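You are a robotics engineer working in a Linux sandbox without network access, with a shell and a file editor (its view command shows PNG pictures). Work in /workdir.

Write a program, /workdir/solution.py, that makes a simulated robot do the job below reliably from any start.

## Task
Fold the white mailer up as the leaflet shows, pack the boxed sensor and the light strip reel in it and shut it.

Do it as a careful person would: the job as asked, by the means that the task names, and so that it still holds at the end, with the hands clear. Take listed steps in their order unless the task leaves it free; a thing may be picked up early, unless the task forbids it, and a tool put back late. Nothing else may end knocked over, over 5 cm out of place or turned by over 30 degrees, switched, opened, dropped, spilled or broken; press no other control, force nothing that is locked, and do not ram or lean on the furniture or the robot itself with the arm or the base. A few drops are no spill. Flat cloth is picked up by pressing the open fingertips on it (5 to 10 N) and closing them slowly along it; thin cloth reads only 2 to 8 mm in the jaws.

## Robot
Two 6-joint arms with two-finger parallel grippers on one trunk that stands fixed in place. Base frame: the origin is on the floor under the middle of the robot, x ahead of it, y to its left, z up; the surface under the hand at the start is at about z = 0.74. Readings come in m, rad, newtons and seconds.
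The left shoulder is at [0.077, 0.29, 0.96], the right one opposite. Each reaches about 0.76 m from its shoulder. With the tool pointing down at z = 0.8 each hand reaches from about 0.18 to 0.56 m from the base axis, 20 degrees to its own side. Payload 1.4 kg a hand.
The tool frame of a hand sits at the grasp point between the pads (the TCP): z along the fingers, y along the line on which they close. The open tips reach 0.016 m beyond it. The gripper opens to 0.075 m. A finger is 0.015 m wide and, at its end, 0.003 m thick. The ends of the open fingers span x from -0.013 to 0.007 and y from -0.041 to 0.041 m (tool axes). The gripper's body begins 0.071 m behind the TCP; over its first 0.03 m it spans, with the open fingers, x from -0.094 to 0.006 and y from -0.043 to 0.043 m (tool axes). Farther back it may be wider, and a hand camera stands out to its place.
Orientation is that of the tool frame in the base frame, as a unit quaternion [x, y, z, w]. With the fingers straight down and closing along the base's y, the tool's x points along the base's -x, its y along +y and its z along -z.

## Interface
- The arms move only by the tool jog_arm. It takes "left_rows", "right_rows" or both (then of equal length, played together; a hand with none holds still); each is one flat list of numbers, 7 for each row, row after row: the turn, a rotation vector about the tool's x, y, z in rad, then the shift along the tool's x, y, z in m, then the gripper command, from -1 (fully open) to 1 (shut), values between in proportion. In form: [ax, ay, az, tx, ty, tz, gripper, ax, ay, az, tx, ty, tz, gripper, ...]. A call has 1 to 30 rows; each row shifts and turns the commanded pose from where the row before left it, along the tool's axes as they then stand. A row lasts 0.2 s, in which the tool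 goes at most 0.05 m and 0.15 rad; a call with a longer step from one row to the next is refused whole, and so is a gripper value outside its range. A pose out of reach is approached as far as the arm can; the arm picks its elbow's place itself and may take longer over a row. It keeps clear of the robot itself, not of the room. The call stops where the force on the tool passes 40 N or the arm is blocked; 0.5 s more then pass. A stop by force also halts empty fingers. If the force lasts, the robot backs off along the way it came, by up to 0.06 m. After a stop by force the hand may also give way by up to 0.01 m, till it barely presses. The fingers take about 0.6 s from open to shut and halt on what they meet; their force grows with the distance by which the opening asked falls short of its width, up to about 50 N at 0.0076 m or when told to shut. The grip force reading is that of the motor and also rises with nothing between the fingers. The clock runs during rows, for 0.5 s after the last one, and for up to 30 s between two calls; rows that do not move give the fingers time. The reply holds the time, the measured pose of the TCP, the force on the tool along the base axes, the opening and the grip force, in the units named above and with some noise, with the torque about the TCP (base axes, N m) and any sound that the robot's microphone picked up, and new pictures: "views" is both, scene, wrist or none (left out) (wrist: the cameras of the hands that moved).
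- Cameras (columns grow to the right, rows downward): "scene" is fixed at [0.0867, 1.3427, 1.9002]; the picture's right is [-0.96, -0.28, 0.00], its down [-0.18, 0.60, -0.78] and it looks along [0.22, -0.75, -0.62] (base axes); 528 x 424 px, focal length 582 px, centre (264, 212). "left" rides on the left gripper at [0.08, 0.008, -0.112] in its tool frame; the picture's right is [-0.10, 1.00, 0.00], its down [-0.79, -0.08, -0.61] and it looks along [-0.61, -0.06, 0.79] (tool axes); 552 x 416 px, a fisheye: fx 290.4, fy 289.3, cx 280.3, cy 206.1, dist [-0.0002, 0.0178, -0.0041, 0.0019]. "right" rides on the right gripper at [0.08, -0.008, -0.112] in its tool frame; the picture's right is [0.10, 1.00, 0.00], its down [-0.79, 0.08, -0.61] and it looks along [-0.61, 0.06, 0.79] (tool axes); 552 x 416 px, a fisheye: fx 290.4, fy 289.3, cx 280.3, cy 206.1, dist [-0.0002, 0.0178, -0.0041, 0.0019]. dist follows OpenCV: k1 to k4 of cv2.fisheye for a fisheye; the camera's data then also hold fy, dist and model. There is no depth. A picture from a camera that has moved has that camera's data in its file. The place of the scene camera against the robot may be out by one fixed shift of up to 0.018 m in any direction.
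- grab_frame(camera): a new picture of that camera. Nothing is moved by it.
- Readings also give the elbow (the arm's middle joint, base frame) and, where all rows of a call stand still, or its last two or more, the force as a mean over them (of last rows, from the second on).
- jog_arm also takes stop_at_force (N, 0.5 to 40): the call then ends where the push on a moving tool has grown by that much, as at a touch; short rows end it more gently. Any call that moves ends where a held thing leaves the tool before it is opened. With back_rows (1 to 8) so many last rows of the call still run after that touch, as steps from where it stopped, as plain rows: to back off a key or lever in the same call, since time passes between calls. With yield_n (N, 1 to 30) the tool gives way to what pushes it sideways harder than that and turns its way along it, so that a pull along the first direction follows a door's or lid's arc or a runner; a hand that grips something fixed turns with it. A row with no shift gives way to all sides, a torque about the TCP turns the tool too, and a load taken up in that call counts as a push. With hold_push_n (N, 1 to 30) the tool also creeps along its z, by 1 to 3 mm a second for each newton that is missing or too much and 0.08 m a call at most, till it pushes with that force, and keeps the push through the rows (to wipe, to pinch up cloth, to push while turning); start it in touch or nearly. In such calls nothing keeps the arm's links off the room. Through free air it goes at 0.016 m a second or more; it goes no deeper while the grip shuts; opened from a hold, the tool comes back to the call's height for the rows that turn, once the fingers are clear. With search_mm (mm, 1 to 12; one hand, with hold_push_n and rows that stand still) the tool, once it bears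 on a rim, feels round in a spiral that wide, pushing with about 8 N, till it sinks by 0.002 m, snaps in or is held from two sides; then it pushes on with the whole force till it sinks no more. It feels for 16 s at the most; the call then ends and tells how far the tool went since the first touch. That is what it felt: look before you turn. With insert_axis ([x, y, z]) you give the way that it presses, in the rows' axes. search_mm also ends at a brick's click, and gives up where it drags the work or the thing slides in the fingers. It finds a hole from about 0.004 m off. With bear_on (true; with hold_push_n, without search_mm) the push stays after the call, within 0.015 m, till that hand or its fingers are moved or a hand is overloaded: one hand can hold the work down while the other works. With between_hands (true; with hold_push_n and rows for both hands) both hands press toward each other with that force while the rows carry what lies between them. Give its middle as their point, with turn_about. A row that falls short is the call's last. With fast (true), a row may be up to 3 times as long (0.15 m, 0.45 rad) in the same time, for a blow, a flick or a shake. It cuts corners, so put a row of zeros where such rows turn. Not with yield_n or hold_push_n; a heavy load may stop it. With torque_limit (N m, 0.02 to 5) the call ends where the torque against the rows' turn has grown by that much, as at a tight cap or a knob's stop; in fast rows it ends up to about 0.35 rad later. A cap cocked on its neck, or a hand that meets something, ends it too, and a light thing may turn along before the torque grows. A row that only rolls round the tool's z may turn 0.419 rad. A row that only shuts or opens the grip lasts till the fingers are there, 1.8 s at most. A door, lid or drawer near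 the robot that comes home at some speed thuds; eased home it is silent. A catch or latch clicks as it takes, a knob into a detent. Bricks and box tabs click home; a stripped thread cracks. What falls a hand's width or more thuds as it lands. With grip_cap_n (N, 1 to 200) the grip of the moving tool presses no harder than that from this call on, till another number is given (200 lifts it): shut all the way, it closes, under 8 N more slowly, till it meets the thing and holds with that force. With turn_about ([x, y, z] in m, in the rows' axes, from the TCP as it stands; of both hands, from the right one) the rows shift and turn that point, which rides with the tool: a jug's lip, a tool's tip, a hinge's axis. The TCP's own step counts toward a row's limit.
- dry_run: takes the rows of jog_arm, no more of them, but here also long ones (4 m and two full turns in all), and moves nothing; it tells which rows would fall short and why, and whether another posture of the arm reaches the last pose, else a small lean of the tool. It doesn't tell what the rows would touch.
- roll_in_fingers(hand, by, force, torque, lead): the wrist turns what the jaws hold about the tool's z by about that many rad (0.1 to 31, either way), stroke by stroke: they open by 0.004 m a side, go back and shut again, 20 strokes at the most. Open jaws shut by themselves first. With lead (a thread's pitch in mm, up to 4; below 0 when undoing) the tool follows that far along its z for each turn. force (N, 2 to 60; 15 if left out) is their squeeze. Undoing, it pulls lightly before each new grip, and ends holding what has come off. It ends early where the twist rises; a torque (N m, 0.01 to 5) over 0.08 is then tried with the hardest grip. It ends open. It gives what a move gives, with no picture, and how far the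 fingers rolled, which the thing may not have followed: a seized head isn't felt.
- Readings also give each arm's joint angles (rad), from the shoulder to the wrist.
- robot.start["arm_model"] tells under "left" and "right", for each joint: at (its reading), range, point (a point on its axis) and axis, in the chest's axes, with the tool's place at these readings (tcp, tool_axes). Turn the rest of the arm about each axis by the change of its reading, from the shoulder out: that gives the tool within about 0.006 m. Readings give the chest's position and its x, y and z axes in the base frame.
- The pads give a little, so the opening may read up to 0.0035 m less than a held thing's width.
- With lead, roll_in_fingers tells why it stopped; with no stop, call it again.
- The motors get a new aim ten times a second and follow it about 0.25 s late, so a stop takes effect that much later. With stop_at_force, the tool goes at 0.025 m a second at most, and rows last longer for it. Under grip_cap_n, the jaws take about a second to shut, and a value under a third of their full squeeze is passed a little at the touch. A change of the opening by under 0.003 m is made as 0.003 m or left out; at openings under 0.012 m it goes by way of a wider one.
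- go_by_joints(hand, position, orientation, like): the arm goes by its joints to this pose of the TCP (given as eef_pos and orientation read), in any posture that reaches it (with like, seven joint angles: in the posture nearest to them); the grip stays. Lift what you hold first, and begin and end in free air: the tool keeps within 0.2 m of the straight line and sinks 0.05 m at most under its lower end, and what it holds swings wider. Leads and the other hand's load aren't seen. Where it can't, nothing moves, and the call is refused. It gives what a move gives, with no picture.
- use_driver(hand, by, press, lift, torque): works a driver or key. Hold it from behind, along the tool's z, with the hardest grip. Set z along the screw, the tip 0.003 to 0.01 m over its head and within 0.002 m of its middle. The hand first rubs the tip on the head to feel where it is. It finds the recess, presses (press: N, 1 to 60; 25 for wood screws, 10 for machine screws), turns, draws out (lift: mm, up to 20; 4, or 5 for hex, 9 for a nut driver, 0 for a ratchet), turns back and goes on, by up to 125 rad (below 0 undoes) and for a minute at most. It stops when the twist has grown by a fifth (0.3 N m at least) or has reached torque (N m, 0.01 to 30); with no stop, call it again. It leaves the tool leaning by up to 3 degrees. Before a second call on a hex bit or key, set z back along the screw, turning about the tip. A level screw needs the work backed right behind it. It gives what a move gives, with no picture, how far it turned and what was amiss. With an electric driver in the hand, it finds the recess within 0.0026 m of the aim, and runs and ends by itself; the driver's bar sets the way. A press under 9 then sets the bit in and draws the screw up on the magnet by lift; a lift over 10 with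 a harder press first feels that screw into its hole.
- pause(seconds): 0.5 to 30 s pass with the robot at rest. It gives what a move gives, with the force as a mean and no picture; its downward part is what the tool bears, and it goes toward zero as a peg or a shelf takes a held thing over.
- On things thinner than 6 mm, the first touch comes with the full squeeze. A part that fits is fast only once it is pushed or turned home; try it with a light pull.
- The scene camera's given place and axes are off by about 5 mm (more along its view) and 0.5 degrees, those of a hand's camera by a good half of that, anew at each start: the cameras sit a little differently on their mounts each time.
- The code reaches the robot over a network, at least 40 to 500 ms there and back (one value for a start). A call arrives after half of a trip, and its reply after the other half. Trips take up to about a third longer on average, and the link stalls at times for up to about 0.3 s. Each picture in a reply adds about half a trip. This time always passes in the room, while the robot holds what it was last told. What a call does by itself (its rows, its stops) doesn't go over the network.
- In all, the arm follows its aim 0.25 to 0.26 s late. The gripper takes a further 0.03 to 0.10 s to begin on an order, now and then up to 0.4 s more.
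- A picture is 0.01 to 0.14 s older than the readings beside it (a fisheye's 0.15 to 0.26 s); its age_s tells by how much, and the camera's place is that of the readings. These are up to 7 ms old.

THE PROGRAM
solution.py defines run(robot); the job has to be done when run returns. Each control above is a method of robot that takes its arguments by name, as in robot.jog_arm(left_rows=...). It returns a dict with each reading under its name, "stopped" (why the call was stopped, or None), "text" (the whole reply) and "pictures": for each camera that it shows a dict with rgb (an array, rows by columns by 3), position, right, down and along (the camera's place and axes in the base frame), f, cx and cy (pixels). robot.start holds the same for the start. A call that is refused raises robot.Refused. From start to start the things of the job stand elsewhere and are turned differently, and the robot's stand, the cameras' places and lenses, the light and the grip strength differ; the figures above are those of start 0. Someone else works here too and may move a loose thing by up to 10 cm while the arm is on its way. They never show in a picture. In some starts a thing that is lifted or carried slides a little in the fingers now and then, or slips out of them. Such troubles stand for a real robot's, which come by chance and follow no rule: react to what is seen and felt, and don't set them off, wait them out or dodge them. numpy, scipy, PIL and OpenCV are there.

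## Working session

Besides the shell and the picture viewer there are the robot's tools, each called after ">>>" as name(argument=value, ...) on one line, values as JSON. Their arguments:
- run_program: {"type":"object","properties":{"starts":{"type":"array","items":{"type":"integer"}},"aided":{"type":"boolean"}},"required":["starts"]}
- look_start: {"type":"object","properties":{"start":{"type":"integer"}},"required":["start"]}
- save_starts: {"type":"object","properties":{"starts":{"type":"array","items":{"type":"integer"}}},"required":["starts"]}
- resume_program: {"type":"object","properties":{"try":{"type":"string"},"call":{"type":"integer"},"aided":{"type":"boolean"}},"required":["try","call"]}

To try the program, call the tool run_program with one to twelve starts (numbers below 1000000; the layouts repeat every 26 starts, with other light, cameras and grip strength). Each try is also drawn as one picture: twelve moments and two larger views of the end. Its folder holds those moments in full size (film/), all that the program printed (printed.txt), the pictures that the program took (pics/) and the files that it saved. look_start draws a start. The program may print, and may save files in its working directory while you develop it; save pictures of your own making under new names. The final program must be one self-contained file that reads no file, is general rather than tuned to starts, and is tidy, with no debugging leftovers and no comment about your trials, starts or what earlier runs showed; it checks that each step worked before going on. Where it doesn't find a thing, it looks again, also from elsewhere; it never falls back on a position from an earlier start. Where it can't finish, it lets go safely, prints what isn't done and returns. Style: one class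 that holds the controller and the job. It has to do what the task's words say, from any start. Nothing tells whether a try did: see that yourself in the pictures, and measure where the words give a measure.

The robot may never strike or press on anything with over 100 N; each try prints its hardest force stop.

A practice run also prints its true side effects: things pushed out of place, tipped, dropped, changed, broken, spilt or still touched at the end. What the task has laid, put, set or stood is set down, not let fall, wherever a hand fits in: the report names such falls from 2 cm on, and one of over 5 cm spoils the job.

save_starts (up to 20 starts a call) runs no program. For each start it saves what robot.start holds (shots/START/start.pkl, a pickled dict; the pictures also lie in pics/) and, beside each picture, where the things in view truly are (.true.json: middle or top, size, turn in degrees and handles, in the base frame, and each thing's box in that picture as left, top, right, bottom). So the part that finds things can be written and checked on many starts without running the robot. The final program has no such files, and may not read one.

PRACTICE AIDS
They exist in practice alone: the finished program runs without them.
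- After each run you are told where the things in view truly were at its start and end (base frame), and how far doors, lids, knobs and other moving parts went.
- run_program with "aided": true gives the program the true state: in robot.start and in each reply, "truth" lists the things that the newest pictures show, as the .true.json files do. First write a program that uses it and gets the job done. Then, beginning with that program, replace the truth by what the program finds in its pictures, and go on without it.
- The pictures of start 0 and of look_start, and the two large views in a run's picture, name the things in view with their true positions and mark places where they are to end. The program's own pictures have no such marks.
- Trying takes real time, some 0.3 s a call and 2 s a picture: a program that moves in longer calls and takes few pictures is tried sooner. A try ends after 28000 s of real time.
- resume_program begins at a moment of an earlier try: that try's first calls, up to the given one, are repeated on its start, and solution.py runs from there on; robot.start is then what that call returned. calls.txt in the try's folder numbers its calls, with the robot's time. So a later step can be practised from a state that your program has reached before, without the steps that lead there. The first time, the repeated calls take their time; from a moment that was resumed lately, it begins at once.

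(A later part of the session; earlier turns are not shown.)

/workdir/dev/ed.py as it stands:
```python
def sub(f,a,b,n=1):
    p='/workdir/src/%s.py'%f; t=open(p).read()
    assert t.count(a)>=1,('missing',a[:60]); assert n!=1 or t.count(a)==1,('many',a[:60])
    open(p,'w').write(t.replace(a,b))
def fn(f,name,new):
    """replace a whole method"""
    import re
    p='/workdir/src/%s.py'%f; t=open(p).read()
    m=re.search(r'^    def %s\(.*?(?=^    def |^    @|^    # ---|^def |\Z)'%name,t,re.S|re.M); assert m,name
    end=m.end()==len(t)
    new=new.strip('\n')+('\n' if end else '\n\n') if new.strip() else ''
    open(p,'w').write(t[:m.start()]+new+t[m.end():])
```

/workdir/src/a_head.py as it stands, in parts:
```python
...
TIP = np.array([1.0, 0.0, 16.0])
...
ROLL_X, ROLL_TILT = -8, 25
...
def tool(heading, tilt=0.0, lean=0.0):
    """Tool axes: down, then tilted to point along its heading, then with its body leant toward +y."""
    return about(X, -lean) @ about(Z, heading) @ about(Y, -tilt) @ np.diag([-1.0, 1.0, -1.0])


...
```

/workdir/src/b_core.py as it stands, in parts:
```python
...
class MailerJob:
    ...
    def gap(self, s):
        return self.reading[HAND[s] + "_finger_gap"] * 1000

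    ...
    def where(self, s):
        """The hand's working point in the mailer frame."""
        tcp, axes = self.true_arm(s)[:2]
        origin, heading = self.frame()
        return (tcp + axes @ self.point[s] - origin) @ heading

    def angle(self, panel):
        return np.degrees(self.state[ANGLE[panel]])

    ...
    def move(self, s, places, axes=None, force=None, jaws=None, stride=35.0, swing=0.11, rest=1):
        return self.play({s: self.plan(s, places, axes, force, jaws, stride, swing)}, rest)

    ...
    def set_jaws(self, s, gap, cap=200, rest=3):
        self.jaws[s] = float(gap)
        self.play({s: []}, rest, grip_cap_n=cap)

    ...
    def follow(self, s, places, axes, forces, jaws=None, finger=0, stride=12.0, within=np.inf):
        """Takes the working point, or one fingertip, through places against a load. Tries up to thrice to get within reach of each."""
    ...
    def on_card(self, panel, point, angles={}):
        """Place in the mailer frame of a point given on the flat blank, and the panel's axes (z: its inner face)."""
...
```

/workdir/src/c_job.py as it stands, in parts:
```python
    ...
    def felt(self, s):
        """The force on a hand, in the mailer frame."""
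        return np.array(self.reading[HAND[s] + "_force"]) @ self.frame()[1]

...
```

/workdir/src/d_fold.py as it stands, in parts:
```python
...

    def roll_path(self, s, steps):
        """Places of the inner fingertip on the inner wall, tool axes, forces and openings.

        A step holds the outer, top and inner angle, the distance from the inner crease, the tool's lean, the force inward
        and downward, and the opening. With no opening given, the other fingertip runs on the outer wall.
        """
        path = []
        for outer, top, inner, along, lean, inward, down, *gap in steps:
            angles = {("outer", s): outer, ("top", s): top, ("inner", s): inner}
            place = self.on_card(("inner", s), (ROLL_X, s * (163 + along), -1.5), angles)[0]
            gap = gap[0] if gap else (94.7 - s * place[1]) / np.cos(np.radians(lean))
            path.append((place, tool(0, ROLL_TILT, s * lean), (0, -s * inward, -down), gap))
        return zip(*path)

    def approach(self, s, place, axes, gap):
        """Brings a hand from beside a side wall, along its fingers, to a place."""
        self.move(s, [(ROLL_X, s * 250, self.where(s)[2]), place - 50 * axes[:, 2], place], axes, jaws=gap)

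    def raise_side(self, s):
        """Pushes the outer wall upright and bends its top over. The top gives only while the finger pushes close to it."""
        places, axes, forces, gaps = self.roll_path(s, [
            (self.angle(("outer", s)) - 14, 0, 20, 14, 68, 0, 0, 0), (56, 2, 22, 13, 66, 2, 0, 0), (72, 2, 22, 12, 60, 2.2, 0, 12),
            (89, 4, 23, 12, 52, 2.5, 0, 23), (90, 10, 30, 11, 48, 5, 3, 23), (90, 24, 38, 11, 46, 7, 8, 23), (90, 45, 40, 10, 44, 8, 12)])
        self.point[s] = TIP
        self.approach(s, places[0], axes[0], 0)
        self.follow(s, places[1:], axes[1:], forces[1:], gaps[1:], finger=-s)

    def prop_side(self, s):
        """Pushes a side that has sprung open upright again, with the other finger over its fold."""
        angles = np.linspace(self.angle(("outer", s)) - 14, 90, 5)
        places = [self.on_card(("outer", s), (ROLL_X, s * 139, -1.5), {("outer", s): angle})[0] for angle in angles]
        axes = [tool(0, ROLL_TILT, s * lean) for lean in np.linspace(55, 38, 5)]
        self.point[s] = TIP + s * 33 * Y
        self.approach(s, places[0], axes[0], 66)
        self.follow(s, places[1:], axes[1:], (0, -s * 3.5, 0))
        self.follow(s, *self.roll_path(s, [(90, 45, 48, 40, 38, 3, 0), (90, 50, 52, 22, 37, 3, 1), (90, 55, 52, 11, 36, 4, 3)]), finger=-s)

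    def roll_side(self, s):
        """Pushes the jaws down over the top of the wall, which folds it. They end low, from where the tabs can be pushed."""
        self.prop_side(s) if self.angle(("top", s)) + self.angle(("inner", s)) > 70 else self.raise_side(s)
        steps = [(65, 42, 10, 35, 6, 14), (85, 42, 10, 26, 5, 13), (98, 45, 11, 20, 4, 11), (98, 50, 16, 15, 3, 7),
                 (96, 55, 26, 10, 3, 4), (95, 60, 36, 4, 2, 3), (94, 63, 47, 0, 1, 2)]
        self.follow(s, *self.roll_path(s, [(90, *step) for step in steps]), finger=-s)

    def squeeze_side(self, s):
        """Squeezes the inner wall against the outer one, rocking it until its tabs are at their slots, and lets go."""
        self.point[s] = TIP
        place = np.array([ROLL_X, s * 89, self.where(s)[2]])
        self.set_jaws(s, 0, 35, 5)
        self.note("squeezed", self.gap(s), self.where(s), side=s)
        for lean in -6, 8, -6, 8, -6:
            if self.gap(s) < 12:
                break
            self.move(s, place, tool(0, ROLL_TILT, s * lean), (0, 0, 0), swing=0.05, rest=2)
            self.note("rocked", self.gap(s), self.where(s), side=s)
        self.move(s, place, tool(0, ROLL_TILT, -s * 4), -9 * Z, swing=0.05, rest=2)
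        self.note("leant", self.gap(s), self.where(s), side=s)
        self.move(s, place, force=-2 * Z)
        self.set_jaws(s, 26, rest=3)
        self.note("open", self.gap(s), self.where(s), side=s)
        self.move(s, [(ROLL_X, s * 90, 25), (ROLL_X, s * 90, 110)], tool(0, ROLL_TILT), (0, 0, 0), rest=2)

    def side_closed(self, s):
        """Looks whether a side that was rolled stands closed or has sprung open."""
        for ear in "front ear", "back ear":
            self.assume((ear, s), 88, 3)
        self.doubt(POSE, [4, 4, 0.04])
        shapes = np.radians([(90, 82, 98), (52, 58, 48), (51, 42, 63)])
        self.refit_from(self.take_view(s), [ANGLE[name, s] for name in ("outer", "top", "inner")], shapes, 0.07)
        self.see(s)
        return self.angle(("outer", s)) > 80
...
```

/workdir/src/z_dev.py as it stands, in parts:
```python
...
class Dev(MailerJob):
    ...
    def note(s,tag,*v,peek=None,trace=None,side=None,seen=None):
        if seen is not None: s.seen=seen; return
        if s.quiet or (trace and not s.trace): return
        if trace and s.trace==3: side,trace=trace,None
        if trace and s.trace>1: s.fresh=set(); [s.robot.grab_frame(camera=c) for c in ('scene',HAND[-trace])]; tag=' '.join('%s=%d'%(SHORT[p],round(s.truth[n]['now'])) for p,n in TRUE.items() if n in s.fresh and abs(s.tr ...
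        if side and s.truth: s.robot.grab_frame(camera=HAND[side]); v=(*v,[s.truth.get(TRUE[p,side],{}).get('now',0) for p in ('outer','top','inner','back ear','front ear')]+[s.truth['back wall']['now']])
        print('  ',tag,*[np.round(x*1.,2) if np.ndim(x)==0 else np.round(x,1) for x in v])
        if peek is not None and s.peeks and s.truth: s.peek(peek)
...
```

```bash
cd /workdir; cat src/c_job.py
```

```text
    # ---------------------------------------------------------------- keeping track of the mailer

    def seek_angle(self, view, panel, span):
        """Tries a panel at all angles of a span and takes the one that shows best. Tells whether the view bears on it."""
        angles, state, scores = np.arange(span[0], span[1] + 1, 2.5), self.state.copy(), []
        for state[ANGLE[panel]] in np.radians(angles):
            scores.append(self.match(view, state))
        expected = 3 * np.exp(-((angles - self.angle(panel)) / 15) ** 2)
        self.assume(panel, angles[np.argmax(scores + expected)], 4.5)
        return np.ptp(scores) > 4

    def refit(self, view):
        """Fits the state to a view, from where it is and from the likely shifts. Gives the edges found, or 0 if too few."""
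        state, cov, best = self.state.copy(), self.cov.copy(), None
        for shift in [np.zeros(3)] + self.likely_shifts(view):
            self.state, self.cov = state.copy(), cov.copy()
            if shift.any():
                if np.linalg.norm((best[1][POSE] - state[POSE] - shift) * [1, 1, 150]) < 7:
                    break
                self.state[POSE] += shift
                self.doubt(POSE, [6, 6, 0.05])
            fitted, spread, edges = self.fit(view, self.state, (8, 5, 4, 3) if shift.any() else (14, 9, 6, 4, 3))
            score = edges["found"].sum() - 0.3 * (~edges["found"]).sum() - 8 * shift.any()
            if best is None or score > best[0]:
                best = score, fitted, spread, edges
        found, outline = best[3]["found"], ~best[3]["rim"]
        self.note("edges", seen=best[3])
        good = found.sum() >= 35 and found[outline].sum() > 0.55 * outline.sum()
        self.state, self.cov = best[1:3] if good else (state, cov)
        return found.sum() * good

    def refit_from(self, view, indices, guesses, spread):
        """Fits the state to a view from several guesses of some of its entries, and keeps the best fit."""
        before = best = 0, self.state, self.cov
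        for guess in guesses:
            self.state, self.cov = before[1].copy(), before[2].copy()
            self.forget(indices, guess, spread)
            best = max(best, (self.refit(view), self.state, self.cov), key=lambda fitted: fitted[0])
        _, self.state, self.cov = best
        return best[0]

    def look(self, s, spans={}, widely=False):
        """Updates the estimate from a hand's picture, seeking the angles of some panels over spans of degrees.

        Tells whether the mailer and those panels were seen.
        """
        view = self.take_view(s)
        self.arrive(s, view["q"])
        if self.touched:
            self.doubt(POSE, [4, 4, 0.04])
            bent = [k for k in self.loose if abs(self.state[k]) > 0.05]
            self.doubt(bent, 0.03)
        good = self.refit(view)
        for panel, span in spans.items():
            good = good or self.refit_from(view, [ANGLE[panel]], np.radians(np.arange(*span, 20)), 0.15)
        if widely and not good:
            good = self.refit_from(view, POSE, self.state[POSE] + np.mgrid[-100:101:50, -100:101:50, :1].reshape(3, -1).T, [15, 15, 0.15])
        if spans:
            shown = [self.seek_angle(view, panel, span) for panel, span in spans.items()]
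            good = self.refit(view) and all(shown)
        self.touched &= not good
        return bool(good)

    def see(self, s, spans={}):
        """Looks with a hand from where it is and, if that fails, from other places."""
        pose = self.where(s), self.axes(s), self.jaws[s]
        if self.look(s, spans):
            return
        for x, y, z, heading, tilt in (330, 190, 230, 0, 15), (400, 230, 230, -60, 15), (300, 300, 300, -25, 15):
            self.hover({s: (*self.in_base((x, s * y, z), tool(s * heading, tilt)), 75)})
            if self.look(s, spans, widely=True):
                self.hover({s: pose})
                return
        raise Unfinished("the mailer is not to be seen as it should be")

    def overview(self, spans={}):
        """Looks at the mailer from above with both hands."""
        self.hover({s: (*self.in_base((330, s * 170, 240), tool(0, 18)), 75) for s in HAND})
        if not [s for s in HAND if self.look(s, spans)]:
            flat = abs(self.state[3:2 + len(PANELS)]).max() < 0.4
            if not (flat and self.find_blank(self.take_view(1))):
                self.see(1, spans)
            self.look(-1, spans)

    def find_blank(self, view):
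        """Seeks the flat blank anywhere in a view."""
        before, best = (self.state.copy(), self.cov.copy()), None
        self.arrive(view["s"], view["q"])
        for pose in self.search_mailer(view):
            self.forget(POSE, pose, [50, 50, 0.2])
            state, cov, edges = self.fit(view, self.state, (20, 14, 9, 6, 4, 3))
            found = edges["found"][~edges["rim"]]
            if found.sum() > 120 and found.mean() > 0.75 and (best is None or found.mean() > best[0]):
                best = found.mean(), state, cov
        self.state, self.cov = best[1:] if best else before
        return best is not None

    def survey(self, rise):
        """Looks over the table from several postures, which calibrates the arms. Tells whether the blank was found."""
        views = {s: [] for s in HAND}
        for x, y, z, heading, tilt in (310, 170, 300, 0, 12), (380, 130, 250, -50, 5), (330, 330, 300, 25, 10), (330, 170, 300, -10, 25):
            self.hover({s: (*self.in_base((x, s * y, z + rise), tool(s * heading, tilt)), 75) for s in HAND})
            for s in HAND:
                views[s].append(self.take_view(s))
        for s in HAND:
            self.calibrate_camera(views[s])
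        views, found = [view for pair in zip(*views.values()) for view in pair], False
        for view in views:
            if not found:
                found = self.find_blank(view)
                continue
            self.arrive(view["s"], view["q"])
            state, cov, edges = self.fit(view, self.state, (30, 20, 14, 9, 6, 4, 3))
            if edges["found"].sum() > 60 and edges["found"][~edges["rim"]].mean() > 0.75:
                self.state, self.cov = state, cov
        self.measure_table(views)
        for name in ITEMS:
            spotted = [each for each in (self.spot(name, view) for view in views) if each]
            if spotted:
                self.items[name] = max(spotted, key=lambda each: each[1])[0]
        return found

    def measure_table(self, views):
        """Finds the x at which the table top begins, and the x at which something stands on it behind the blank."""
        green, seen = (sum(self.table_map(view, view["green"] > level) for view in views) for level in (0.55, -np.inf))
        rows = np.flatnonzero((green[:, 75:275] > 0.5).sum(1) > 25)
        if len(rows):
            self.table_edge = 4.0 * rows[0] + 4
        origin, heading = self.frame()
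        blank = np.zeros(green.shape, np.uint8)
        for outline in OUTLINE:
            corners = outline @ heading[:2, :2].T + origin[:2] + [0, 700]
            cv2.fillPoly(blank, [np.int32(corners[:, ::-1] / 4)], 1)
        taken = (green < 0.2 * seen) & (cv2.dilate(blank, np.ones((7, 7), np.uint8)) == 0)
        rows = np.flatnonzero(cv2.morphologyEx(np.uint8(taken), cv2.MORPH_OPEN, np.ones((3, 3), np.uint8))[165:, 155:196].any(1))
        if len(rows):
            self.table_end = 660 + 4.0 * rows[0]

    # ---------------------------------------------------------------- handling card

    def in_base(self, place, axes):
        """A place and tool axes of the base frame (height over the table) in the mailer frame."""
        origin, heading = self.frame()
        return (np.add(place, [0, 0, TABLE]) - origin) @ heading, heading.T @ axes

    def axes(self, s):
        """The tool axes at which a hand aims, in the mailer frame."""
        return self.frame()[1].T @ self.aim[s][1]

    def aside(self, s):
        """The pose of a hand that keeps out of the way."""
        return *self.in_base((300, s * 330, 220), tool(0, 10)), self.jaws[s]

    def margin(self, s, place, axes):
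        """How far (rad) the arm is from a limit with the fingertips at a place of the mailer frame."""
        origin, heading = self.frame()
        return inverse(s, origin + heading @ (place - axes @ TIP), heading @ axes)[1]

    def felt(self, s):
        """The force on a hand, in the mailer frame."""
        return np.array(self.reading[HAND[s] + "_force"]) @ self.frame()[1]

    def torque(self, s):
        """The torque (N mm) on a hand about its TCP, in the mailer frame."""
        return np.array(self.reading[HAND[s] + "_wrist_torque"]) * 1000 @ self.frame()[1]

    def press(self, s, x, y, axes, force):
        """Holds flat card down with both open fingertips, rocking the hand until they bear evenly."""
        self.point[s] = lowest_edge(axes)
        self.settle(s, [(x, y, 40), (x, y, 10)], axes, 75, tolerance=1.5)
        self.move(s, (x, y, 2), stride=4, rest=0)
        self.move(s, (x, y, 2), force=-15 * Z, rest=1)
        rocker = unit(np.cross(axes[:, 1], Z))
        for _ in range(4):
            excess = self.torque(s) @ rocker / (15 * 75)
            if abs(excess) < 0.2:
                break
            axes = about(rocker, 3 * np.clip(excess, -0.6, 0.6)) @ axes
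            self.move(s, (x, y, 2), axes, rest=0)
        self.move(s, (x, y, 2), force=-force * Z, rest=0)

    def pin(self, s, x, y, axes, force):
        """Holds flat card down with the shut fingertips."""
        self.point[s] = lowest_edge(axes)
        self.settle(s, [(x, y, 45), (x, y, 10)], axes, 0, tolerance=1.5)
        self.move(s, (x, y, 2), stride=4, rest=0)
        self.move(s, [(x, y, 2)] * 3, force=np.outer([0.2, 0.6, 1], -force * Z), rest=0)

    def land(self, s, place):
        """Sets the working point down on a level surface, and learns from the touch how high the hand truly is."""
        self.move(s, [place] * 2, force=[0 * Z, -7 * Z], stride=4)
        self.arrive(s, self.read_joints(s))
        tcp, axes, points, joints = self.true_arm(s)
        row = np.zeros((1, STATE_SIZE))
        row[0, ARM[s] + JOINTS] = np.cross(joints, tcp + axes @ self.point[s] - points)[:, 2] @ self.error_basis(s, self.last_posture[s])
        miss = place[2] - self.where(s)[2] - 0.1 * self.felt(s)[2]
        self.note("land", miss, self.felt(s))
        if self.felt(s)[2] > 3 and abs(miss) < 8:
            self.learn(row, [miss], 0.6)

    def let_go(self, s, rise=80):
        """Takes the load off a hand that presses, and lifts it."""
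        self.move(s, self.where(s) + np.outer([0, 6, rise], Z), force=(0, 0, 0), rest=0)

    def back_out(self, s, distance, gap=None):
        """Draws a hand back along its fingers."""
        self.move(s, self.where(s) - distance * self.axes(s)[:, 2], force=(0, 0, 0), jaws=gap, rest=0)

    def bench(self, lead):
        """The pose in which the mailer is worked on: square to the robot, its middle at least lead from the table's edge."""
        best = np.clip(self.table_end - 297, 388, 402) if self.angle("back") < 30 else 410
        return np.array([max(best, self.table_edge + lead), 0, 0])

    def off(self, goal):
        """How far the mailer is from a pose, in units of what is still good enough."""
        return abs(np.r_[self.state[:2] - goal[:2], wrapped(self.state[2] - goal[2])] / [8, 15, 0.055]).max()

    def align(self, goal, grips):
        """Slides the blank to a pose."""
        for attempt in range(8):
            if self.off(goal) < 1 + attempt / 6:
                return
            self.drag(goal, grips)
            self.overview()
        raise Unfinished("the blank could not be slid into place")

    def drag(self, goal, choice):
        """Slides the blank toward a pose under a fingertip of each hand, as far as they reach with a choice of grips."""
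        origin, heading = self.frame()
        swing, shift = wrapped(goal[2] - self.state[2]), np.r_[goal[:2] - origin[:2], 0] @ heading
        axes = {s: heading.T @ tool(-s * 10, 8, s * 6) for s in HAND}

        def route(grip, share, count=4):
            return np.array([shift * part + turn(swing * part * Z) @ grip + 3 * Z for part in np.linspace(0, share, count)])

        def room(s, path):
            reach = min(self.margin(s, place + lift * Z, axes[s]) for place in path for lift in (-25, 90))
            return min(reach - 0.1, ((origin + path @ heading.T)[:, 0].min() - max(self.table_edge + 15, 310)) / 200)

        options = []
        for share in 1, 0.6, 0.35, 0.15:
            routes = [route(grip, share) for grip in choice]
            rooms = {s: [room(s, path) for path in routes] for s in HAND}
            for i, j in np.ndindex(len(choice), len(choice)):
                merit = min(rooms[1][i], rooms[-1][j], (((routes[i] - routes[j]) @ heading[1]).min() - 160) / 600)
                options.append((merit + share * (merit > 0), share, {1: choice[i], -1: choice[j]}))
        _, share, grips = max(options, key=lambda option: option[0])
        self.note("drag", _, share, *grips.values())
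        paths = {s: route(grips[s], share, int(share * (np.linalg.norm(shift) + 160 * abs(swing)) / 18) + 2) for s in HAND}
        self.hover({s: (paths[s][0] + 85 * Z, axes[s], 0) for s in HAND})
        self.point = {s: lowest_edge(axes[s]) for s in HAND}
        self.play({s: self.plan(s, paths[s][0] + 9 * Z) for s in HAND})
        self.play({s: self.plan(s, [paths[s][0]] * 3, force=np.outer([0, -3, -9], Z), stride=4) for s in HAND}, rest=0)
        first, extra = {s: self.where(s) for s in HAND}, {s: 4.5 * unit(paths[s][1] - paths[s][0]) for s in HAND}
        beyond = {s: 5 * unit(paths[s][-1] - paths[s][-2]) for s in HAND}
        for k in [*range(1, len(paths[1])), *[-1] * 6]:
            ahead = {s: paths[s][k] + first[s] - paths[s][0] + beyond[s] * (k < 0) for s in HAND}
            if k < 0 and max((ahead[s] - self.where(s)) @ unit(beyond[s]) for s in HAND) < 2:
                break
            if not self.play({s: self.plan(s, ahead[s], force=extra[s] - 9 * Z, stride=9) for s in HAND}, rest=0):
                break
            extra = {s: self.make_up(s, ahead[s], extra[s]) for s in HAND}
        last = {s: self.where(s) for s in HAND}
        self.play({s: self.plan(s, last[s] + np.outer([0, 8, 80], Z), force=(0, 0, 0)) for s in HAND}, rest=0)
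        last = {s: last[s] - 1.4 * beyond[s] for s in HAND}
        before, after = (complex(*(each[1] - each[-1])[:2]) for each in (first, last))
        turned = np.angle(after / before)
        moved = (last[1] + last[-1] - turn(turned * Z) @ (first[1] + first[-1])) / 2
        self.forget(POSE, [*(origin + heading @ moved)[:2], wrapped(self.state[2] + turned)], [10, 10, 0.08])
        self.note("expected", self.state[:2], np.degrees(self.state[2]))

    def pinch_up(self, s, edge, level, gap, lift):
        """Starts a fold: one fingertip presses inside the crease, the other pinches the free edge and lifts it."""
        hinge = s * X
        edge = np.add(edge, s * 4 * Y)
        self.point[s] = lowest_edge(level) + s * gap / 2 * Y
        self.settle(s, edge + 35 * Z, about(hinge, -3) @ level, gap, tolerance=2)
        self.look(s)
        self.settle(s, edge + 8 * Z, tolerance=1.2)
        self.move(s, [edge] * 2, force=[0 * Z, -6 * Z], stride=4, rest=0)
        roll = -3.0
        for _ in range(8):
            self.move(s, edge, about(hinge, roll) @ level, -25 * Z, stride=4, rest=0)
            share = 0.5 - self.torque(s) @ hinge / (25 * gap)
            self.note("share", roll, share, self.where(s), self.felt(s), trace=s)
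            if 0.62 < share < 0.9:
                break
            roll += np.clip(3.5 * (0.76 - share), -1.2, 1.8)
        self.set_jaws(s, gap - 24, 8.5, 5)
        self.point[s] = lowest_edge(level) - s * self.gap(s) / 2 * Y
        place = self.where(s) * [1, 1, 0] + 2 * Z
        self.note("gap", self.gap(s), place, roll, share)
        self.move(s, [place] * 3, [about(hinge, part) @ level for part in (roll + 2, 28, lift)], np.outer([-30, -30, -23], Z), swing=0.07)
        self.note("gap", self.gap(s), self.where(s), self.felt(s), peek=s)
        self.set_jaws(s, 75, rest=2)
        self.move(s, [place + 4 * Z, place + 45 * Z], [about(hinge, lift) @ level, about(hinge, 10) @ level], (0, 0, 0))

    def shovel(self, s, x, edge, crease, tilt, gap):
        """Slides the lower finger under a flap whose fold is started, and brings the upper one near its face."""
        axes = tool(0, tilt, s * 45)
        self.point[s] = lowest_edge(axes) + s * (gap / 2 + 3) * Y
        self.settle(s, [(x, s * (edge + 16), 35), (x, s * (edge + 13), 6)], axes, gap, tolerance=2)
        self.land(s, (x, s * (edge + 13), 0))
        self.move(s, (x, s * (edge + 13), 2), force=(0, 0, 0), rest=0)
        self.note("hover", self.where(s), self.felt(s))
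        self.follow(s, [(x, s * y, 2.5) for y in np.linspace(edge, crease + 25, 3)], axes, (0, -s * 1.5, 0.5), stride=6)
        self.point[s] = TIP + s * 4.5 * Y
        self.move(s, (x, s * (crease + 12), 9.5), force=(0, -s * 2, 0), jaws=9, stride=2)

    def assume(self, panel, degrees, spread=8.0):
        """Sets what a panel's angle should be after a step."""
        self.forget([ANGLE[panel]], np.radians(degrees), np.radians(spread))

    @staticmethod
    def until(done, trouble, tries=4):
        """Yields a try for as long as something is not done, and gives up when the tries are spent."""
        for attempt in range(tries):
            if done():
                return
            yield attempt
        if not done():
            raise Unfinished(trouble)

    def until_bent(self, panel, degrees, tries=4):
        """Yields a try for as long as a panel is not seen to stand at some angle or more."""
        name = panel if panel in MIDDLE_PANELS else f"{HAND[panel[1]]} {panel[0]}"
        return self.until(lambda: self.angle(panel) >= degrees, f"the {name} panel does not keep its fold", tries)

    def start_fold(self, panel):
        """Lifts the edge of a flap that lies flat far enough for a finger to get under it."""
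        s, (edge, tilt, gap, lift) = panel[1], STARTED[panel]
        level = tool(0, max(tilt, 15 * (self.angle("back") > 30)))
        for _ in self.until_bent(panel, 10, tries=5):
            self.hover({s: (np.add(edge, [0, -s * 32, 85]), level, gap)})
            self.pinch_up(s, edge, level, gap, lift)
            self.assume(panel, 17)
            self.see(s, {panel: (0, 45)})
```

```bash
cd /workdir; cp -r src old/src_093; cat > /tmp/e.py <<'E'
exec(open('/workdir/dev/ed.py').read())
F='/workdir/src/d_fold.py'
fn(F,'roll_path','''    def roll_path(self, s, steps):
        """Places of the inner fingertip on the inner wall, tool axes, forces and openings.

        A step holds the outer, top and inner angle, the distance from the inner crease, the tool's lean, the force, and
        the opening. With no opening given, the other finger holds the outer wall upright and the force is downward.
        """
        path = []
        for outer, top, inner, along, lean, force, *gap in steps:
            angles = {("outer", s): outer, ("top", s): top, ("inner", s): inner}
            place, card = self.on_card(("inner", s), (ROLL_X, s * (163 + along), -1.5), angles)
            opening = gap[0] if gap else (96 - s * place[1]) / np.cos(np.radians(lean))
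            path.append((place, tool(0, ROLL_TILT, s * lean), force * (card[:, 2] if gap else -Z), opening))
        return zip(*path)
''')
fn(F,'raise_side','''    def raise_side(self, s):
        """Pushes the outer wall upright and bends its top over. The top gives only while the finger pushes close to it."""
        raising = [(self.angle(("outer", s)) - 14, 0, 20, 16, 68, 0, 0), (56, 2, 22, 15, 66, 2, 0), (72, 2, 22, 15, 60, 2.2, 20),
                   (89, 4, 23, 15, 52, 2.5, 45)]
        bending = [(90, top, inner, 14, 45, force, 45) for top, inner, force in
                   ((10, 28, 6), (20, 31, 10), (38, 33, 12), (62, 35, 13), (90, 35, 13))]
        places, axes, forces, gaps = self.roll_path(s, raising + bending)
        self.point[s] = TIP
        self.approach(s, places[0], axes[0], 0)
        self.follow(s, places[1:], axes[1:], forces[1:], gaps[1:], finger=-s)
        self.note("bent", places[-1] - self.where(s), side=s)
        self.follow(s, *self.roll_path(s, [(90, 72, 25, 18, 38, 2), (90, 68, 24, 34, 26, 1.5), (90, 68, 24, 50, 18, 1.5)]), finger=-s)
''')
sub(F,'''[(90, 45, 48, 40, 38, 3, 0), (90, 50, 52, 22, 37, 3, 1), (90, 55, 52, 11, 36, 4, 3)]''','''[(90, 55, 55, 46, 30, 1), (90, 60, 60, 48, 20, 1.5)]''')
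fn(F,'roll_side','''    def roll_side(self, s):
        """Folds the inner wall down with a finger far out on it, since the tabs get over the floor only when pushed from close by."""
        sprung = self.angle(("top", s)) + self.angle(("inner", s)) > 70
        self.prop_side(s) if sprung else self.raise_side(s)
        steps = [(86, 29, 50, 15, 2), (97, 39, 49, 11, 2.5), (97, 56, 48, 5, 2), (97, 66, 47, -3, 1)]
        self.follow(s, *self.roll_path(s, [(90, *step) for step in steps[sprung:]]), finger=-s)
''')
fn(F,'squeeze_side','''    def squeeze_side(self, s):
        """Squeezes the inner wall against the outer one, rocking it until its tabs are over their slots, and strokes them in."""
        self.point[s] = TIP
        place = np.array([ROLL_X, s * 89, self.where(s)[2]])
        self.set_jaws(s, 0, 35, 5)
        self.note("squeezed", self.gap(s), self.where(s), side=s)
        for lean in -8, 8, -8, 8, -8:
            if self.gap(s) < 12:
                break
            self.move(s, place, tool(0, ROLL_TILT, s * lean), (0, 0, 0), swing=0.05, rest=2)
            self.note("rocked", self.gap(s), self.where(s), side=s)
        self.move(s, place, tool(0, ROLL_TILT), (0, 0, 0), swing=0.05, rest=0)
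        self.note("level", self.gap(s), self.where(s), side=s)
        self.set_jaws(s, 0, STROKE_GRIP, 4)
        self.note("eased", self.gap(s), self.where(s), side=s)
        start = self.where(s)[2]
        for force in range(6, 25, 3):
            self.move(s, place, force=-force * Z, rest=0)
            self.note("stroke", force, self.gap(s), self.where(s), self.felt(s), side=s)
            if self.where(s)[2] < max(start - 8, 8):
                break
        self.move(s, self.where(s), force=-2 * Z)
        self.set_jaws(s, 26, rest=3)
        self.note("open", self.gap(s), self.where(s), side=s)
        self.move(s, [(ROLL_X, s * 90, 25), (ROLL_X, s * 90, 110)], tool(0, ROLL_TILT), (0, 0, 0), rest=2)
''')
E
python3 /tmp/e.py; grep -n "ROLL_" src/a_head.py; sed -i 's/^ROLL_X, ROLL_TILT = \(.*\)$/ROLL_X, ROLL_TILT = \1\nSTROKE_GRIP = 8/' src/a_head.py; grep -n "STROKE" src/a_head.py; grep -n "CK roll" runs/093_start{27,30,34,44,48}/log.txt; cat dev/mock.py | head -60
```

```text
58:ROLL_X, ROLL_TILT = -8, 25
59:STROKE_GRIP = 8
runs/093_start27/log.txt:93:== CK roll_side(-1) 359 573.5
runs/093_start27/log.txt:100:== CK roll_side(-1) 387 613.4
runs/093_start27/log.txt:107:== CK roll_side(-1) 416 653.0
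runs/093_start27/log.txt:113:== CK roll_side(-1) 444 691.2
runs/093_start30/log.txt:107:== CK roll_side(-1) 425 604.9
runs/093_start30/log.txt:116:== CK roll_side(-1) 456 645.5
runs/093_start30/log.txt:135:== CK roll_side(1) 529 734.0
runs/093_start30/log.txt:141:== CK roll_side(1) 556 768.5
runs/093_start30/log.txt:146:== CK roll_side(1) 583 802.1
runs/093_start30/log.txt:153:== CK roll_side(1) 612 838.3
runs/093_start34/log.txt:96:== CK roll_side(-1) 393 651.4
runs/093_start34/log.txt:106:== CK roll_side(-1) 432 708.6
runs/093_start34/log.txt:113:== CK roll_side(-1) 468 762.0
runs/093_start34/log.txt:121:== CK roll_side(-1) 505 817.0
runs/093_start44/log.txt:98:== CK roll_side(-1) 385 560.8
runs/093_start44/log.txt:106:== CK roll_side(-1) 415 599.2
runs/093_start44/log.txt:113:== CK roll_side(-1) 444 634.9
runs/093_start44/log.txt:121:== CK roll_side(-1) 481 680.4
runs/093_start48/log.txt:98:== CK roll_side(-1) 386 530.2
runs/093_start48/log.txt:106:== CK roll_side(-1) 416 565.7
runs/093_start48/log.txt:124:== CK roll_side(1) 488 649.1
runs/093_start48/log.txt:130:== CK roll_side(1) 515 680.4
runs/093_start48/log.txt:137:== CK roll_side(1) 544 713.7
runs/093_start48/log.txt:142:== CK roll_side(1) 571 743.8
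"""kinematic stand-in with clearance checks. usage: mock.py START | mock.py ckTIME"""
import pickle,json,sys,os,io,contextlib,numpy as np,glob,inspect,warnings
from scipy.spatial import cKDTree, Delaunay
warnings.simplefilter('ignore')
os.chdir('/tmp')
G={}; exec(compile(open('/workdir/solution.py').read(),'solution.py','exec'),G); globals().update({k:v for k,v in G.items() if not k.startswith('__')})
arg=sys.argv[1] if len(sys.argv)>1 else '11'
cache={}
def cloud(gap):
    g=int(gap/8)*8
    if g not in cache:
        P=[]
        for part in hand_parts(g):
            d=part[:,None]+(part[None]-part[:,None])*np.linspace(0,1,9)[:,None,None,None]; P.append(d.reshape(-1,3))
        P=np.vstack(P); cache[g]=P[np.unique(np.round(P/5),axis=0,return_index=True)[1]]
    return cache[g]
FL=np.argwhere(LABELS[::3,::3]>=0)*3; FK=LABELS[FL[:,0],FL[:,1]]; FP=np.c_[FL-300,0*FK]
rep={}
def body(s,tcp,R,gap):
    q=inverse(s,tcp,R)[0]; P=forward(s,q)[2]; w=tcp+R@[-44,0,-166.3]
    links=np.vstack([np.linspace(P[2],P[3],8),np.linspace(P[3],w,3)])
    return cloud(gap)@R.T+tcp,links
def check(j,s,others):
    fr=[f for f in inspect.stack(0) if f.filename=='solution.py' and f.function not in('order','plan','move','settle','play','follow','<dictcomp>','run','hover','f','let_go','back_out')][0]
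    key='%s:%d %s'%(fr.function,fr.lineno,HAND[s][0]); tcp,R=j.aim[s]; C,L=body(s,tcp,R,j.jaws[s]); far=C[cloud(j.jaws[s])[:,2]<-12]
    C2,L2=body(-s,*j.aim[-s],j.jaws[-s]); T=cKDTree(C2)
    rots,sh=place_panels(j.state); W=np.einsum('nij,nj->ni',rots[FK],FP)+sh[FK]; up=W[:,2]>748
    A=np.vstack([C,L]); r=np.r_[np.zeros(len(C)),np.full(len(L),35)]
    trunk=(np.linalg.norm(np.maximum(np.c_[A[:,0]-155,abs(A[:,1])-450,A[:,2]-860],0),axis=1)-r).min()
    v=dict(ik=inverse(s,tcp,R)[1]*100,table=far[:,2].min()-740,trunk=trunk,hand=min(T.query(C)[0].min(),T.query(L)[0].min()-35,cKDTree(L2).query(C)[0].min()-35,cKDTree(L2).query(L)[0].min()-70))
    tc,Rc=others[:2]; Cc,Lc=body(s,tc,Rc,j.jaws[s]); A=np.vstack([Cc,Lc])
    v['cmdtrunk']=(np.linalg.norm(np.maximum(np.c_[A[:,0]-155,abs(A[:,1])-450,A[:,2]-860],0),axis=1)-np.r_[np.zeros(len(Cc)),np.full(len(Lc),35)]).min()
    v['cmdik']=inverse(s,tc,Rc)[1]*100
    Cd,Ld=body(-s,*j.command[-s],j.jaws[-s]); v['cmdhand']=min(T.query(Cc)[0].min(),cKDTree(Cd).query(Cc)[0].min(),cKDTree(Ld).query(Lc)[0].min()-70)
    if up.any():
        d,i=cKDTree(W[up]).query(far)
        for k in set(FK[up][i[d<8]]): v[SHORT[PANELS[k]]]=d[FK[up][i]==k].min()
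    for k,x in v.items():
        if x<dict(ik=8,table=6,trunk=15,hand=20,cmdtrunk=15,cmdhand=15,cmdik=1).get(k,6): rep.setdefault(key,{})[k]=min(x,rep.get(key,{}).get(k,99))
L0=[i for i,l in enumerate(open('/workdir/solution.py')) if l.startswith('def exp')][0]
class Robot:
    class Refused(Exception): pass
    def __init__(s):
        s.start=pickle.load(open('/workdir/shots/%s/start.pkl'%(11 if arg[:2]=='ck' else arg),'rb')); s.s=dict(s.start); s.s['text']='heard: click'; s.s['stopped']=None
        if arg[:2]=='ck':
            f=max(glob.glob('/workdir/ck/%s*'%arg[2:]),key=os.path.getmtime); s.start['t']=float(f[12:].split('_')[0]); s.start['left_eef_pos']=[float(f[12:-4].split('_')[1]),0,1]
    def sync(s):
        j=s.j
        for h in HAND:
            q=inverse(h,*j.aim[h])[0]; p,R=forward(h,q-j.joint_error(h,q,j.rising[h],j.state))[:2]
            s.s[HAND[h]+'_eef_pos']=list(p/1000); s.s[HAND[h]+'_orientation']=list(Rotation.from_matrix(R).as_quat()); s.s[HAND[h]+'_finger_gap']=max(j.jaws[h],8*(j.jaws[h]==0))/1000
        return dict(s.s)
    def jog_arm(s,**k):
        assert len({len(v) for n,v in k.items() if 'rows' in n})==1
        for h in HAND.values():
            if h+'_rows' in k: r=np.reshape(k[h+'_rows'],(-1,7)); assert 0<len(r)<=30 and abs(r[:,6]).max()<=1
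        s.s['t']+=0.7+0.2*len(r); return s.sync()
    def go_by_joints(s,**k): return s.pause(seconds=0.5)
    def pause(s,seconds): return s.sync()
    def grab_frame(s,camera): return dict(s.s)Traceback (most recent call last):
  File "/tmp/e.py", line 3, in <module>
    fn(F,'roll_path','''    def roll_path(self, s, steps):
    ~~^^^^^^^^^^^^^^^^^^^^^^^^^^^^^^^^^^^^^^^^^^^^^^^^^^^^
            """Places of the inner fingertip on the inner wall, tool axes, forces and openings.
            ^^^^^^^^^^^^^^^^^^^^^^^^^^^^^^^^^^^^^^^^^^^^^^^^^^^^^^^^^^^^^^^^^^^^^^^^^^^^^^^^^^^
    ...<10 lines>...
            return zip(*path)
            ^^^^^^^^^^^^^^^^^
    ''')
    ^^^^
  File "<string>", line 8, in fn
FileNotFoundError: [Errno 2] No such file or directory: '/workdir/src//workdir/src/d_fold.py.py'
```

```bash
cd /workdir; cat runs/093_start50/log.txt | cut -c1-150 | head -70
```

```text
   table 232.0 664.0 [248.  408.    1.5]
== CK make_room('sensor') 13 23.6
== make_room('reel')
   spotted [ 268. -266.    0.] [ 264. -266.    0.]
   taken 54.6 [-0.8  5.2 14.6]
  #11 peek  | 339 179 -71.2 d [1 5] -0.8
   down [ 517.5 -152.6    6.5] [0.4 1.5 6.5] 54.6
  #12 peek  | 339 179 -71.2 d [1 5] -0.8
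== CK fold_front 35 60.3
   drag 0.7 0.6 [  0 190   0] [180 -40   0]
   expected [367.4  75. ] -29.85
  #14 Llook  | 357 95 -38.4 d [0 4] -0.6
  #15 Rlook  | 357 93 -38.1 d [-1  5] -0.9
   drag 1.22 1.0 [  0 190   0] [  88 -110    0]
   expected [386.6   2. ] -1.26
  #16 Llook  | 377 14 -6.6 d [-1  4] -0.4
  #17 Rlook  | 378 13 -6.5 d [-1  5] -0.5
   drag 1.26 1.0 [  0 190   0] [   0 -130    0]
   expected [387.6   0.5] -0.49
  #18 Llook  | 386 1 -1.1 d [-1  4] -0.9
  #19 Rlook  | 385 0 -1.1 d [0 5] -0.9
  #20 Rlook  | 386 1 -1.2 d [-1  4] -0.8
   gap 60.1 [-81.9 -80.6   2. ] -1.2 0.82
   gap 55.2 [-83.9 -77.    0.8] [-2.1 -2.5 22.9]
  #21 peek Rfe=51 | 386 1 -1.2 d [-1  4] 0.2
  #22 Rlook Rfe=22 | 385 -0 -1.1 d [0 5] -0.9
  #23 Llook  | 385 0 -1.2 d [0 5] -0.8
   !! 107 ["right hand out of reach, approached as far as the arm can: row 3 (row 3: the arm would meet the robot's body; short by 0.018 m and 0.0 rad
   !! 109 ["right hand out of reach, approached as far as the arm can: row 1 (row 1: the arm would meet the robot's body; short by 0.003 m and 0.017 r
   !! 111 ["right hand out of reach, approached as far as the arm can: row 1 (row 1: the arm would meet the robot's body; short by 0.007 m and 0.017 r
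   land -20.37 [ 0.  -0.4  1.1]
   hover [ -94.5 -146.3   40.7] [ 0.2  0.6 -1.8]
   gap 0.0 [-89.8 -91.6  46.5]
   peak [-22.3 -97.4  76.1]
  #24 peek  | 385 0 -1.2 d [0 5] -0.8
  #25 Rlook  | 385 2 -1.1 d [0 3] -0.9
  #26 Llook  | 385 1 -1.2 d [0 4] -0.8
   !! 140 ["right hand out of reach, approached as far as the arm can: row 2 (row 2: the arm would meet the robot's body; short by 0.009 m and 0.0 rad
   !! 144 ["right hand out of reach, approached as far as the arm can: row 3 (row 3: the arm would meet the robot's body; short by 0.007 m and 0.035 r
   land -28.68 [-0.1 -0.7  0.9]
   hover [ -95.5 -153.8   42.1] [ 0.1 -1.  -0.6]
   gap 0.0 [ -98.1 -101.3   44.7]
   peak [ -25.5 -107.3   72.3]
  #27 peek  | 385 1 -1.2 d [0 4] -0.8
  #28 Rlook  | 385 2 -1.1 d [0 3] -0.9
  #29 Llook  | 385 1 -1.2 d [0 4] -0.8
   !! 173 ["right hand out of reach, approached as far as the arm can: row 2 (row 2: the arm would meet the robot's body; short by 0.008 m and 0.0 rad
   !! 177 ["right hand out of reach, approached as far as the arm can: row 3 (row 3: the arm would meet the robot's body; short by 0.02 m and 0.087 ra
   land -29.95 [-1.  -0.   0.7]
   hover [ -96.6 -150.3   49.7] [-0.1  1.1 -2.1]
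   gap 0.0 [-94.2 -92.3  57. ]
   peak [-24.7 -98.5  84.8]
  #30 peek  | 385 1 -1.2 d [0 4] -0.8
  #31 Rlook  | 386 2 -1.1 d [-1  3] -0.9
  #32 Llook  | 386 1 -1.2 d [-1  4] -0.8
   !! 207 ["right hand out of reach, approached as far as the arm can: row 2 (row 2: the arm would meet the robot's body; short by 0.008 m and 0.0 rad
   !! 211 ["right hand out of reach, approached as far as the arm can: row 1 (row 1: the arm would meet the robot's body; short by 0.003 m and 0.0 rad
   land -32.43 [-0.5 -0.2  1. ]
   hover [-102.7 -151.    47.9] [ 0.9  0.5 -0.8]
   gap 0.0 [-101.6  -92.5   60.3]
   peak [-27.6 -96.4  90.8]
  #33 peek  | 386 1 -1.2 d [-1  4] -0.8
  #34 Rlook  | 385 2 -1.1 d [0 3] -0.9
  #37 peek  | 385 2 -1.1 d [0 3] -0.9
UNFINISHED the front panel does not keep its fold
```

```bash
cd /workdir; sed -i "s#F='/workdir/src/d_fold.py'#F='d_fold'#" /tmp/e.py; python3 /tmp/e.py; grep -c STROKE src/d_fold.py; grep -h "^   table" runs/0[89]*/log.txt | sort | uniq -c; grep -l "meet the robot" runs/0[789]*/log.txt; ls runs/093_start50 runs/093_start50/film; sed -n 1,135p src/a_head.py
```

```text
1
      1    table 212.0 668.0 [306.  380.   -0.6] [ 234. -312.    0.]
      1    table 212.0 672.0 [308.  382.   -0.6] [ 230. -310.    0.]
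      1    table 228.0 660.0 [484.  182.   -1.2]
      1    table 232.0 664.0 [248.  408.    1.5]
      1    table 232.0 704.0 [414.  382.   -1.4] [ 302. -228.    0.]
      1    table 232.0 704.0 [416.  380.   -1.4] [ 300. -228.    0.]
      1    table 288.0 748.0 [488.  392.   -0.5] [ 578. -324.    0.]
      1    table 288.0 748.0 [490.  390.   -0.5] [ 576. -326.    0.]
      1    table 320.0 752.0 [530.  490.   -0.8] [ 418. -326.    0.]
      1    table 320.0 832.0 [660.  414.   -1.3] [ 422. -228.    0.]
      1    table 320.0 832.0 [662.  416.   -1.3] [ 422. -228.    0.]
      1    table 324.0 756.0 [530.  490.   -0.8] [ 418. -324.    0.]
      1    table 328.0 776.0 [390.  418.    0.7] [ 532. -172.    0.]
      1    table 328.0 776.0 [392.  416.    0.7] [ 530. -174.    0.]
runs/093_start44/log.txt
runs/093_start50/log.txt
runs/093_start50:
calls.txt
film
film.png
log.txt
pics
printed.txt
shots.pkl
solution.py

runs/093_start50/film:
00_0s.png
01_29s.png
02_49s.png
03_75s.png
04_94s.png
05_117s.png
06_138s.png
07_176s.png
08_212s.png
09_266s.png
10_312s.png
11_364s.png
"""Folds the white mailer, packs the boxed sensor and the light strip reel, and shuts it.

Lengths are in mm, forces in N. A hand is named by its side: +1 left, -1 right.
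The mailer frame sits on the table under the middle of the mailer's floor, with x toward the lid.
"""
import re

import cv2
import numpy as np
from scipy.spatial.distance import cdist
from scipy.spatial.transform import Rotation

HAND = {1: "left", -1: "right"}
TABLE = 740.0
TRUNK_FRONT, TRUNK_TOP = 155.0, 860.0
X, Y, Z = np.eye(3)

# Arm: joint ranges, joint stiffness (N mm / rad), link lengths, and the lag of a joint moving down / up.
LIMITS = np.array([[-2.583, 3.019], [-1.536, 2.059], [0.035, 3.054], [-1.536, 1.536], [0.035, 3.107], [-2.059, 2.059]])
STIFFNESS = np.array([80e3, 80e3, 80e3, 10e3, 10e3, 10e3])
UPPER_ARM, FOREARM, FOREARM_BEND = 264.0, np.hypot(245, 60), np.arctan2(60, 245)
LAG = np.array([[-6, -16, -22, -15, -13, -12], [6, 22, 10, 15, 13, 12]]) / 1000
BACKLASH = np.array([2, 1, 0.6, 3, 3, 4.5]) / 1000
TIP = np.array([1.0, 0.0, 16.0])

# Blank: panel -> (parent, point on its crease, direction from the crease to its free edge, outline).
# An outline starts and ends on the crease. Panels come in pairs where the name has a side.
CARD = 3.0
MIDDLE_PANELS = {
    "floor": (None, (0, 0), (1, 0), [(-56.5, 0), (-56.5, 93.2), (56.5, 93.2), (56.5, 0)]),
    "front": ("floor", (-56.5, 0), (-1, 0), [(-56.5, 0), (-56.5, 90), (-119, 90), (-119, 10.5), (-113.5, 9), (-108.5, 0)]),
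    "back": ("floor", (56.5, 0), (1, 0), [(56.5, 0), (56.5, 90), (119.8, 90), (119.8, 0)]),
    "lid": ("back", (119.8, 0), (1, 0), [(119.8, 0), (119.8, 82), (229.5, 82), (229.5, 0)]),
    "tuck": ("lid", (229.5, 0), (1, 0), [(229.5, 0), (229.5, 77.5), (268, 77.5), (277, 75), (284, 68.5), (286.5, 59.5), (286.5, 0)]),
}
SIDE_PANELS = {
    "front ear": ("front", (0, 90), [(-59.5, 90), (-59.5, 138), (-62, 141.5), (-101, 141.5), (-114.5, 118), (-117.5, 90)]),
    "back ear": ("back", (0, 90), [(59.5, 90), (59.5, 138), (62, 141.5), (101, 141.5), (114.5, 118), (117.5, 90)]),
    "outer": ("floor", (0, 93.2), [(-57.5, 93.2), (-57.5, 156.2), (57.5, 156.2), (57.5, 93.2)]),
    "top": ("outer", (0, 156.2), [(-53.5, 156.2), (-53.5, 163.1), (53.5, 163.1), (53.5, 156.2)]),
    "inner": ("top", (0, 163.1), [(-53.2, 163.1), (-50.5, 223.5), (-41, 223.5), (-40, 225.5), (-20, 225.5), (-19, 223.5),
                                  (19, 223.5), (20, 225.5), (40, 225.5), (41, 223.5), (50.5, 223.5), (53.2, 163.1)]),
    "wing": ("lid", (0, 82), [(121.5, 82), (127, 100), (137, 114), (150, 126), (168, 136), (205, 136), (221, 82)]),
}

# Places well inside the blank's outline by which it can be slid, while it is flat and once its front wall stands.
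FLAT_GRIPS = [(x, s * y, 0) for s in HAND for x, y in
              [(0, 190), (0, 130), (0, 45), (-88, 110), (-88, 50), (88, 110), (88, 45), (180, 100), (180, 40), (255, 45)]]
SIDE_GRIPS = [(0, s * 137, 0) for s in HAND]

# Flaps whose fold is started by a pinch: place on the free edge, the tool's tilt, its opening, and how far it lifts.
STARTED = {("front ear", -1): ((-82, -141.5, 0), 6, 66, 42), ("wing", 1): ((176, 136, 0), 40, 66, 44),
           ("inner", -1): ((0, -223.5, 0), 0, 75, 45), ("inner", 1): ((0, 223.5, 0), 0, 75, 45)}

# What is packed: height, width across the jaws, reach from its middle, and the y of its place in the mailer.
ITEMS = {"sensor": dict(height=19, width=50, radius=47, slot=34), "reel": dict(height=17, width=56, radius=28, slot=-34)}
CARRY_TILT = 32
ROLL_X, ROLL_TILT = -8, 25
STROKE_GRIP = 8


def turn(vector):
    """Rotation matrix of a rotation vector."""
    return Rotation.from_rotvec(vector).as_matrix()


def rotvec(matrix):
    return Rotation.from_matrix(matrix).as_rotvec()


def about(axis, degrees):
    return turn(np.asarray(axis, float) * np.radians(degrees))


def wrapped(radians):
    return (radians + np.pi) % (2 * np.pi) - np.pi


def unit(v):
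    return v / np.maximum(np.linalg.norm(v, axis=-1, keepdims=True), 1e-9)


def tool(heading, tilt=0.0, lean=0.0):
    """Tool axes: down, then tilted to point along its heading, then with its body leant toward +y."""
    return about(X, -lean) @ about(Z, heading) @ about(Y, -tilt) @ np.diag([-1.0, 1.0, -1.0])


def lowest_edge(axes):
    """The point of the fingertips that meets a level surface first, in the tool frame."""
    return TIP - 6 * X * np.sign(axes[2, 0]) * (abs(axes[2, 0]) > 0.05)


def forward(s, q):
    """TCP, tool axes, and a point on and the direction of each joint axis."""
    points = np.array([[60, 0, 960], [80, 0, 960], [80, 0, 1224], [325, 0, 1284], [325, 0, 1210], [325, 0, 1170]]) + 300.0 * s * Y
    axes = np.array([-s * Z, Y, Y, Y, s * X, s * Z])
    turns = turn(axes * (q - np.pi / 2 * np.array([0, 0, 1, 1, 1, 0]))[:, None])
    rot, shift = np.eye(3), np.zeros(3)
    for i, step in enumerate(turns):
        point = points[i].copy()
        points[i], axes[i] = rot @ point + shift, rot @ axes[i]
        shift, rot = rot @ (point - step @ point) + shift, rot @ step
    return rot @ [281, 300 * s, 1043.7] + shift, rot @ np.diag([-1.0, 1.0, -1.0]), points, axes


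def inverse(s, tcp, axes):
    """Joint angles for a tool pose, and their least distance from a limit (below 0: out of reach)."""
    wrist = tcp - 166.3 * axes[:, 2] - 44 * axes[:, 0] - [60, 300 * s, 960]
    azimuth = np.arctan2(wrist[1], wrist[0])
    local = turn(-azimuth * Z) @ axes
    side = np.arcsin(np.clip(local[1, 2], -1, 1))
    pitch = np.arctan2(-local[0, 2], -local[2, 2])
    out, up = np.hypot(wrist[0], wrist[1]) - 20 + 74.1 * np.sin(pitch), wrist[2] + 74.1 * np.cos(pitch)
    cosine = (out ** 2 + up ** 2 - UPPER_ARM ** 2 - FOREARM ** 2) / (2 * UPPER_ARM * FOREARM)
    elbow = np.arccos(np.clip(cosine, -1, 1))
    shoulder = np.arctan2(out, up) - np.arctan2(FOREARM * np.sin(elbow), UPPER_ARM + FOREARM * np.cos(elbow))
    rest = (turn(pitch * Y) @ turn(side * X)).T @ local
    q = np.array([-s * azimuth, shoulder, elbow + FOREARM_BEND, pitch + np.pi - shoulder - elbow - FOREARM_BEND,
                  np.pi / 2 + s * side, s * np.arctan2(-rest[1, 0], -rest[0, 0])])
    return q, min((q - LIMITS[:, 0]).min(), (LIMITS[:, 1] - q).min(), elbow - 0.2 if cosine < 1 else 0.8 - cosine)


def hand_parts(gap):
    """Corners of the convex parts of a hand in the tool frame: two fingers, body, camera and wrist."""
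    def block(xs, ys, zs):
        return np.array([(x, y, z) for x in xs for y in ys for z in zs], float)

    parts = []
    for side in (1, -1):
        near = [(16, -5, 3), (0, -13, 4.5), (-16, -30, 9.5)]
        far = [(-16, -30, 9.5), (-55, -94, 29)]
        for sections in (near, far):
            parts.append(np.vstack([block((x, 7), (side * gap / 2, side * (gap / 2 + t)), (z,)) for z, x, t in sections]))
    return parts + [block((-94, 7), (-55, 55), (-55, -105)), block((0, 105), (-22, 22), (-105, -145)),
                    block((-80, -8), (-38, 38), (-105, -205))]
```

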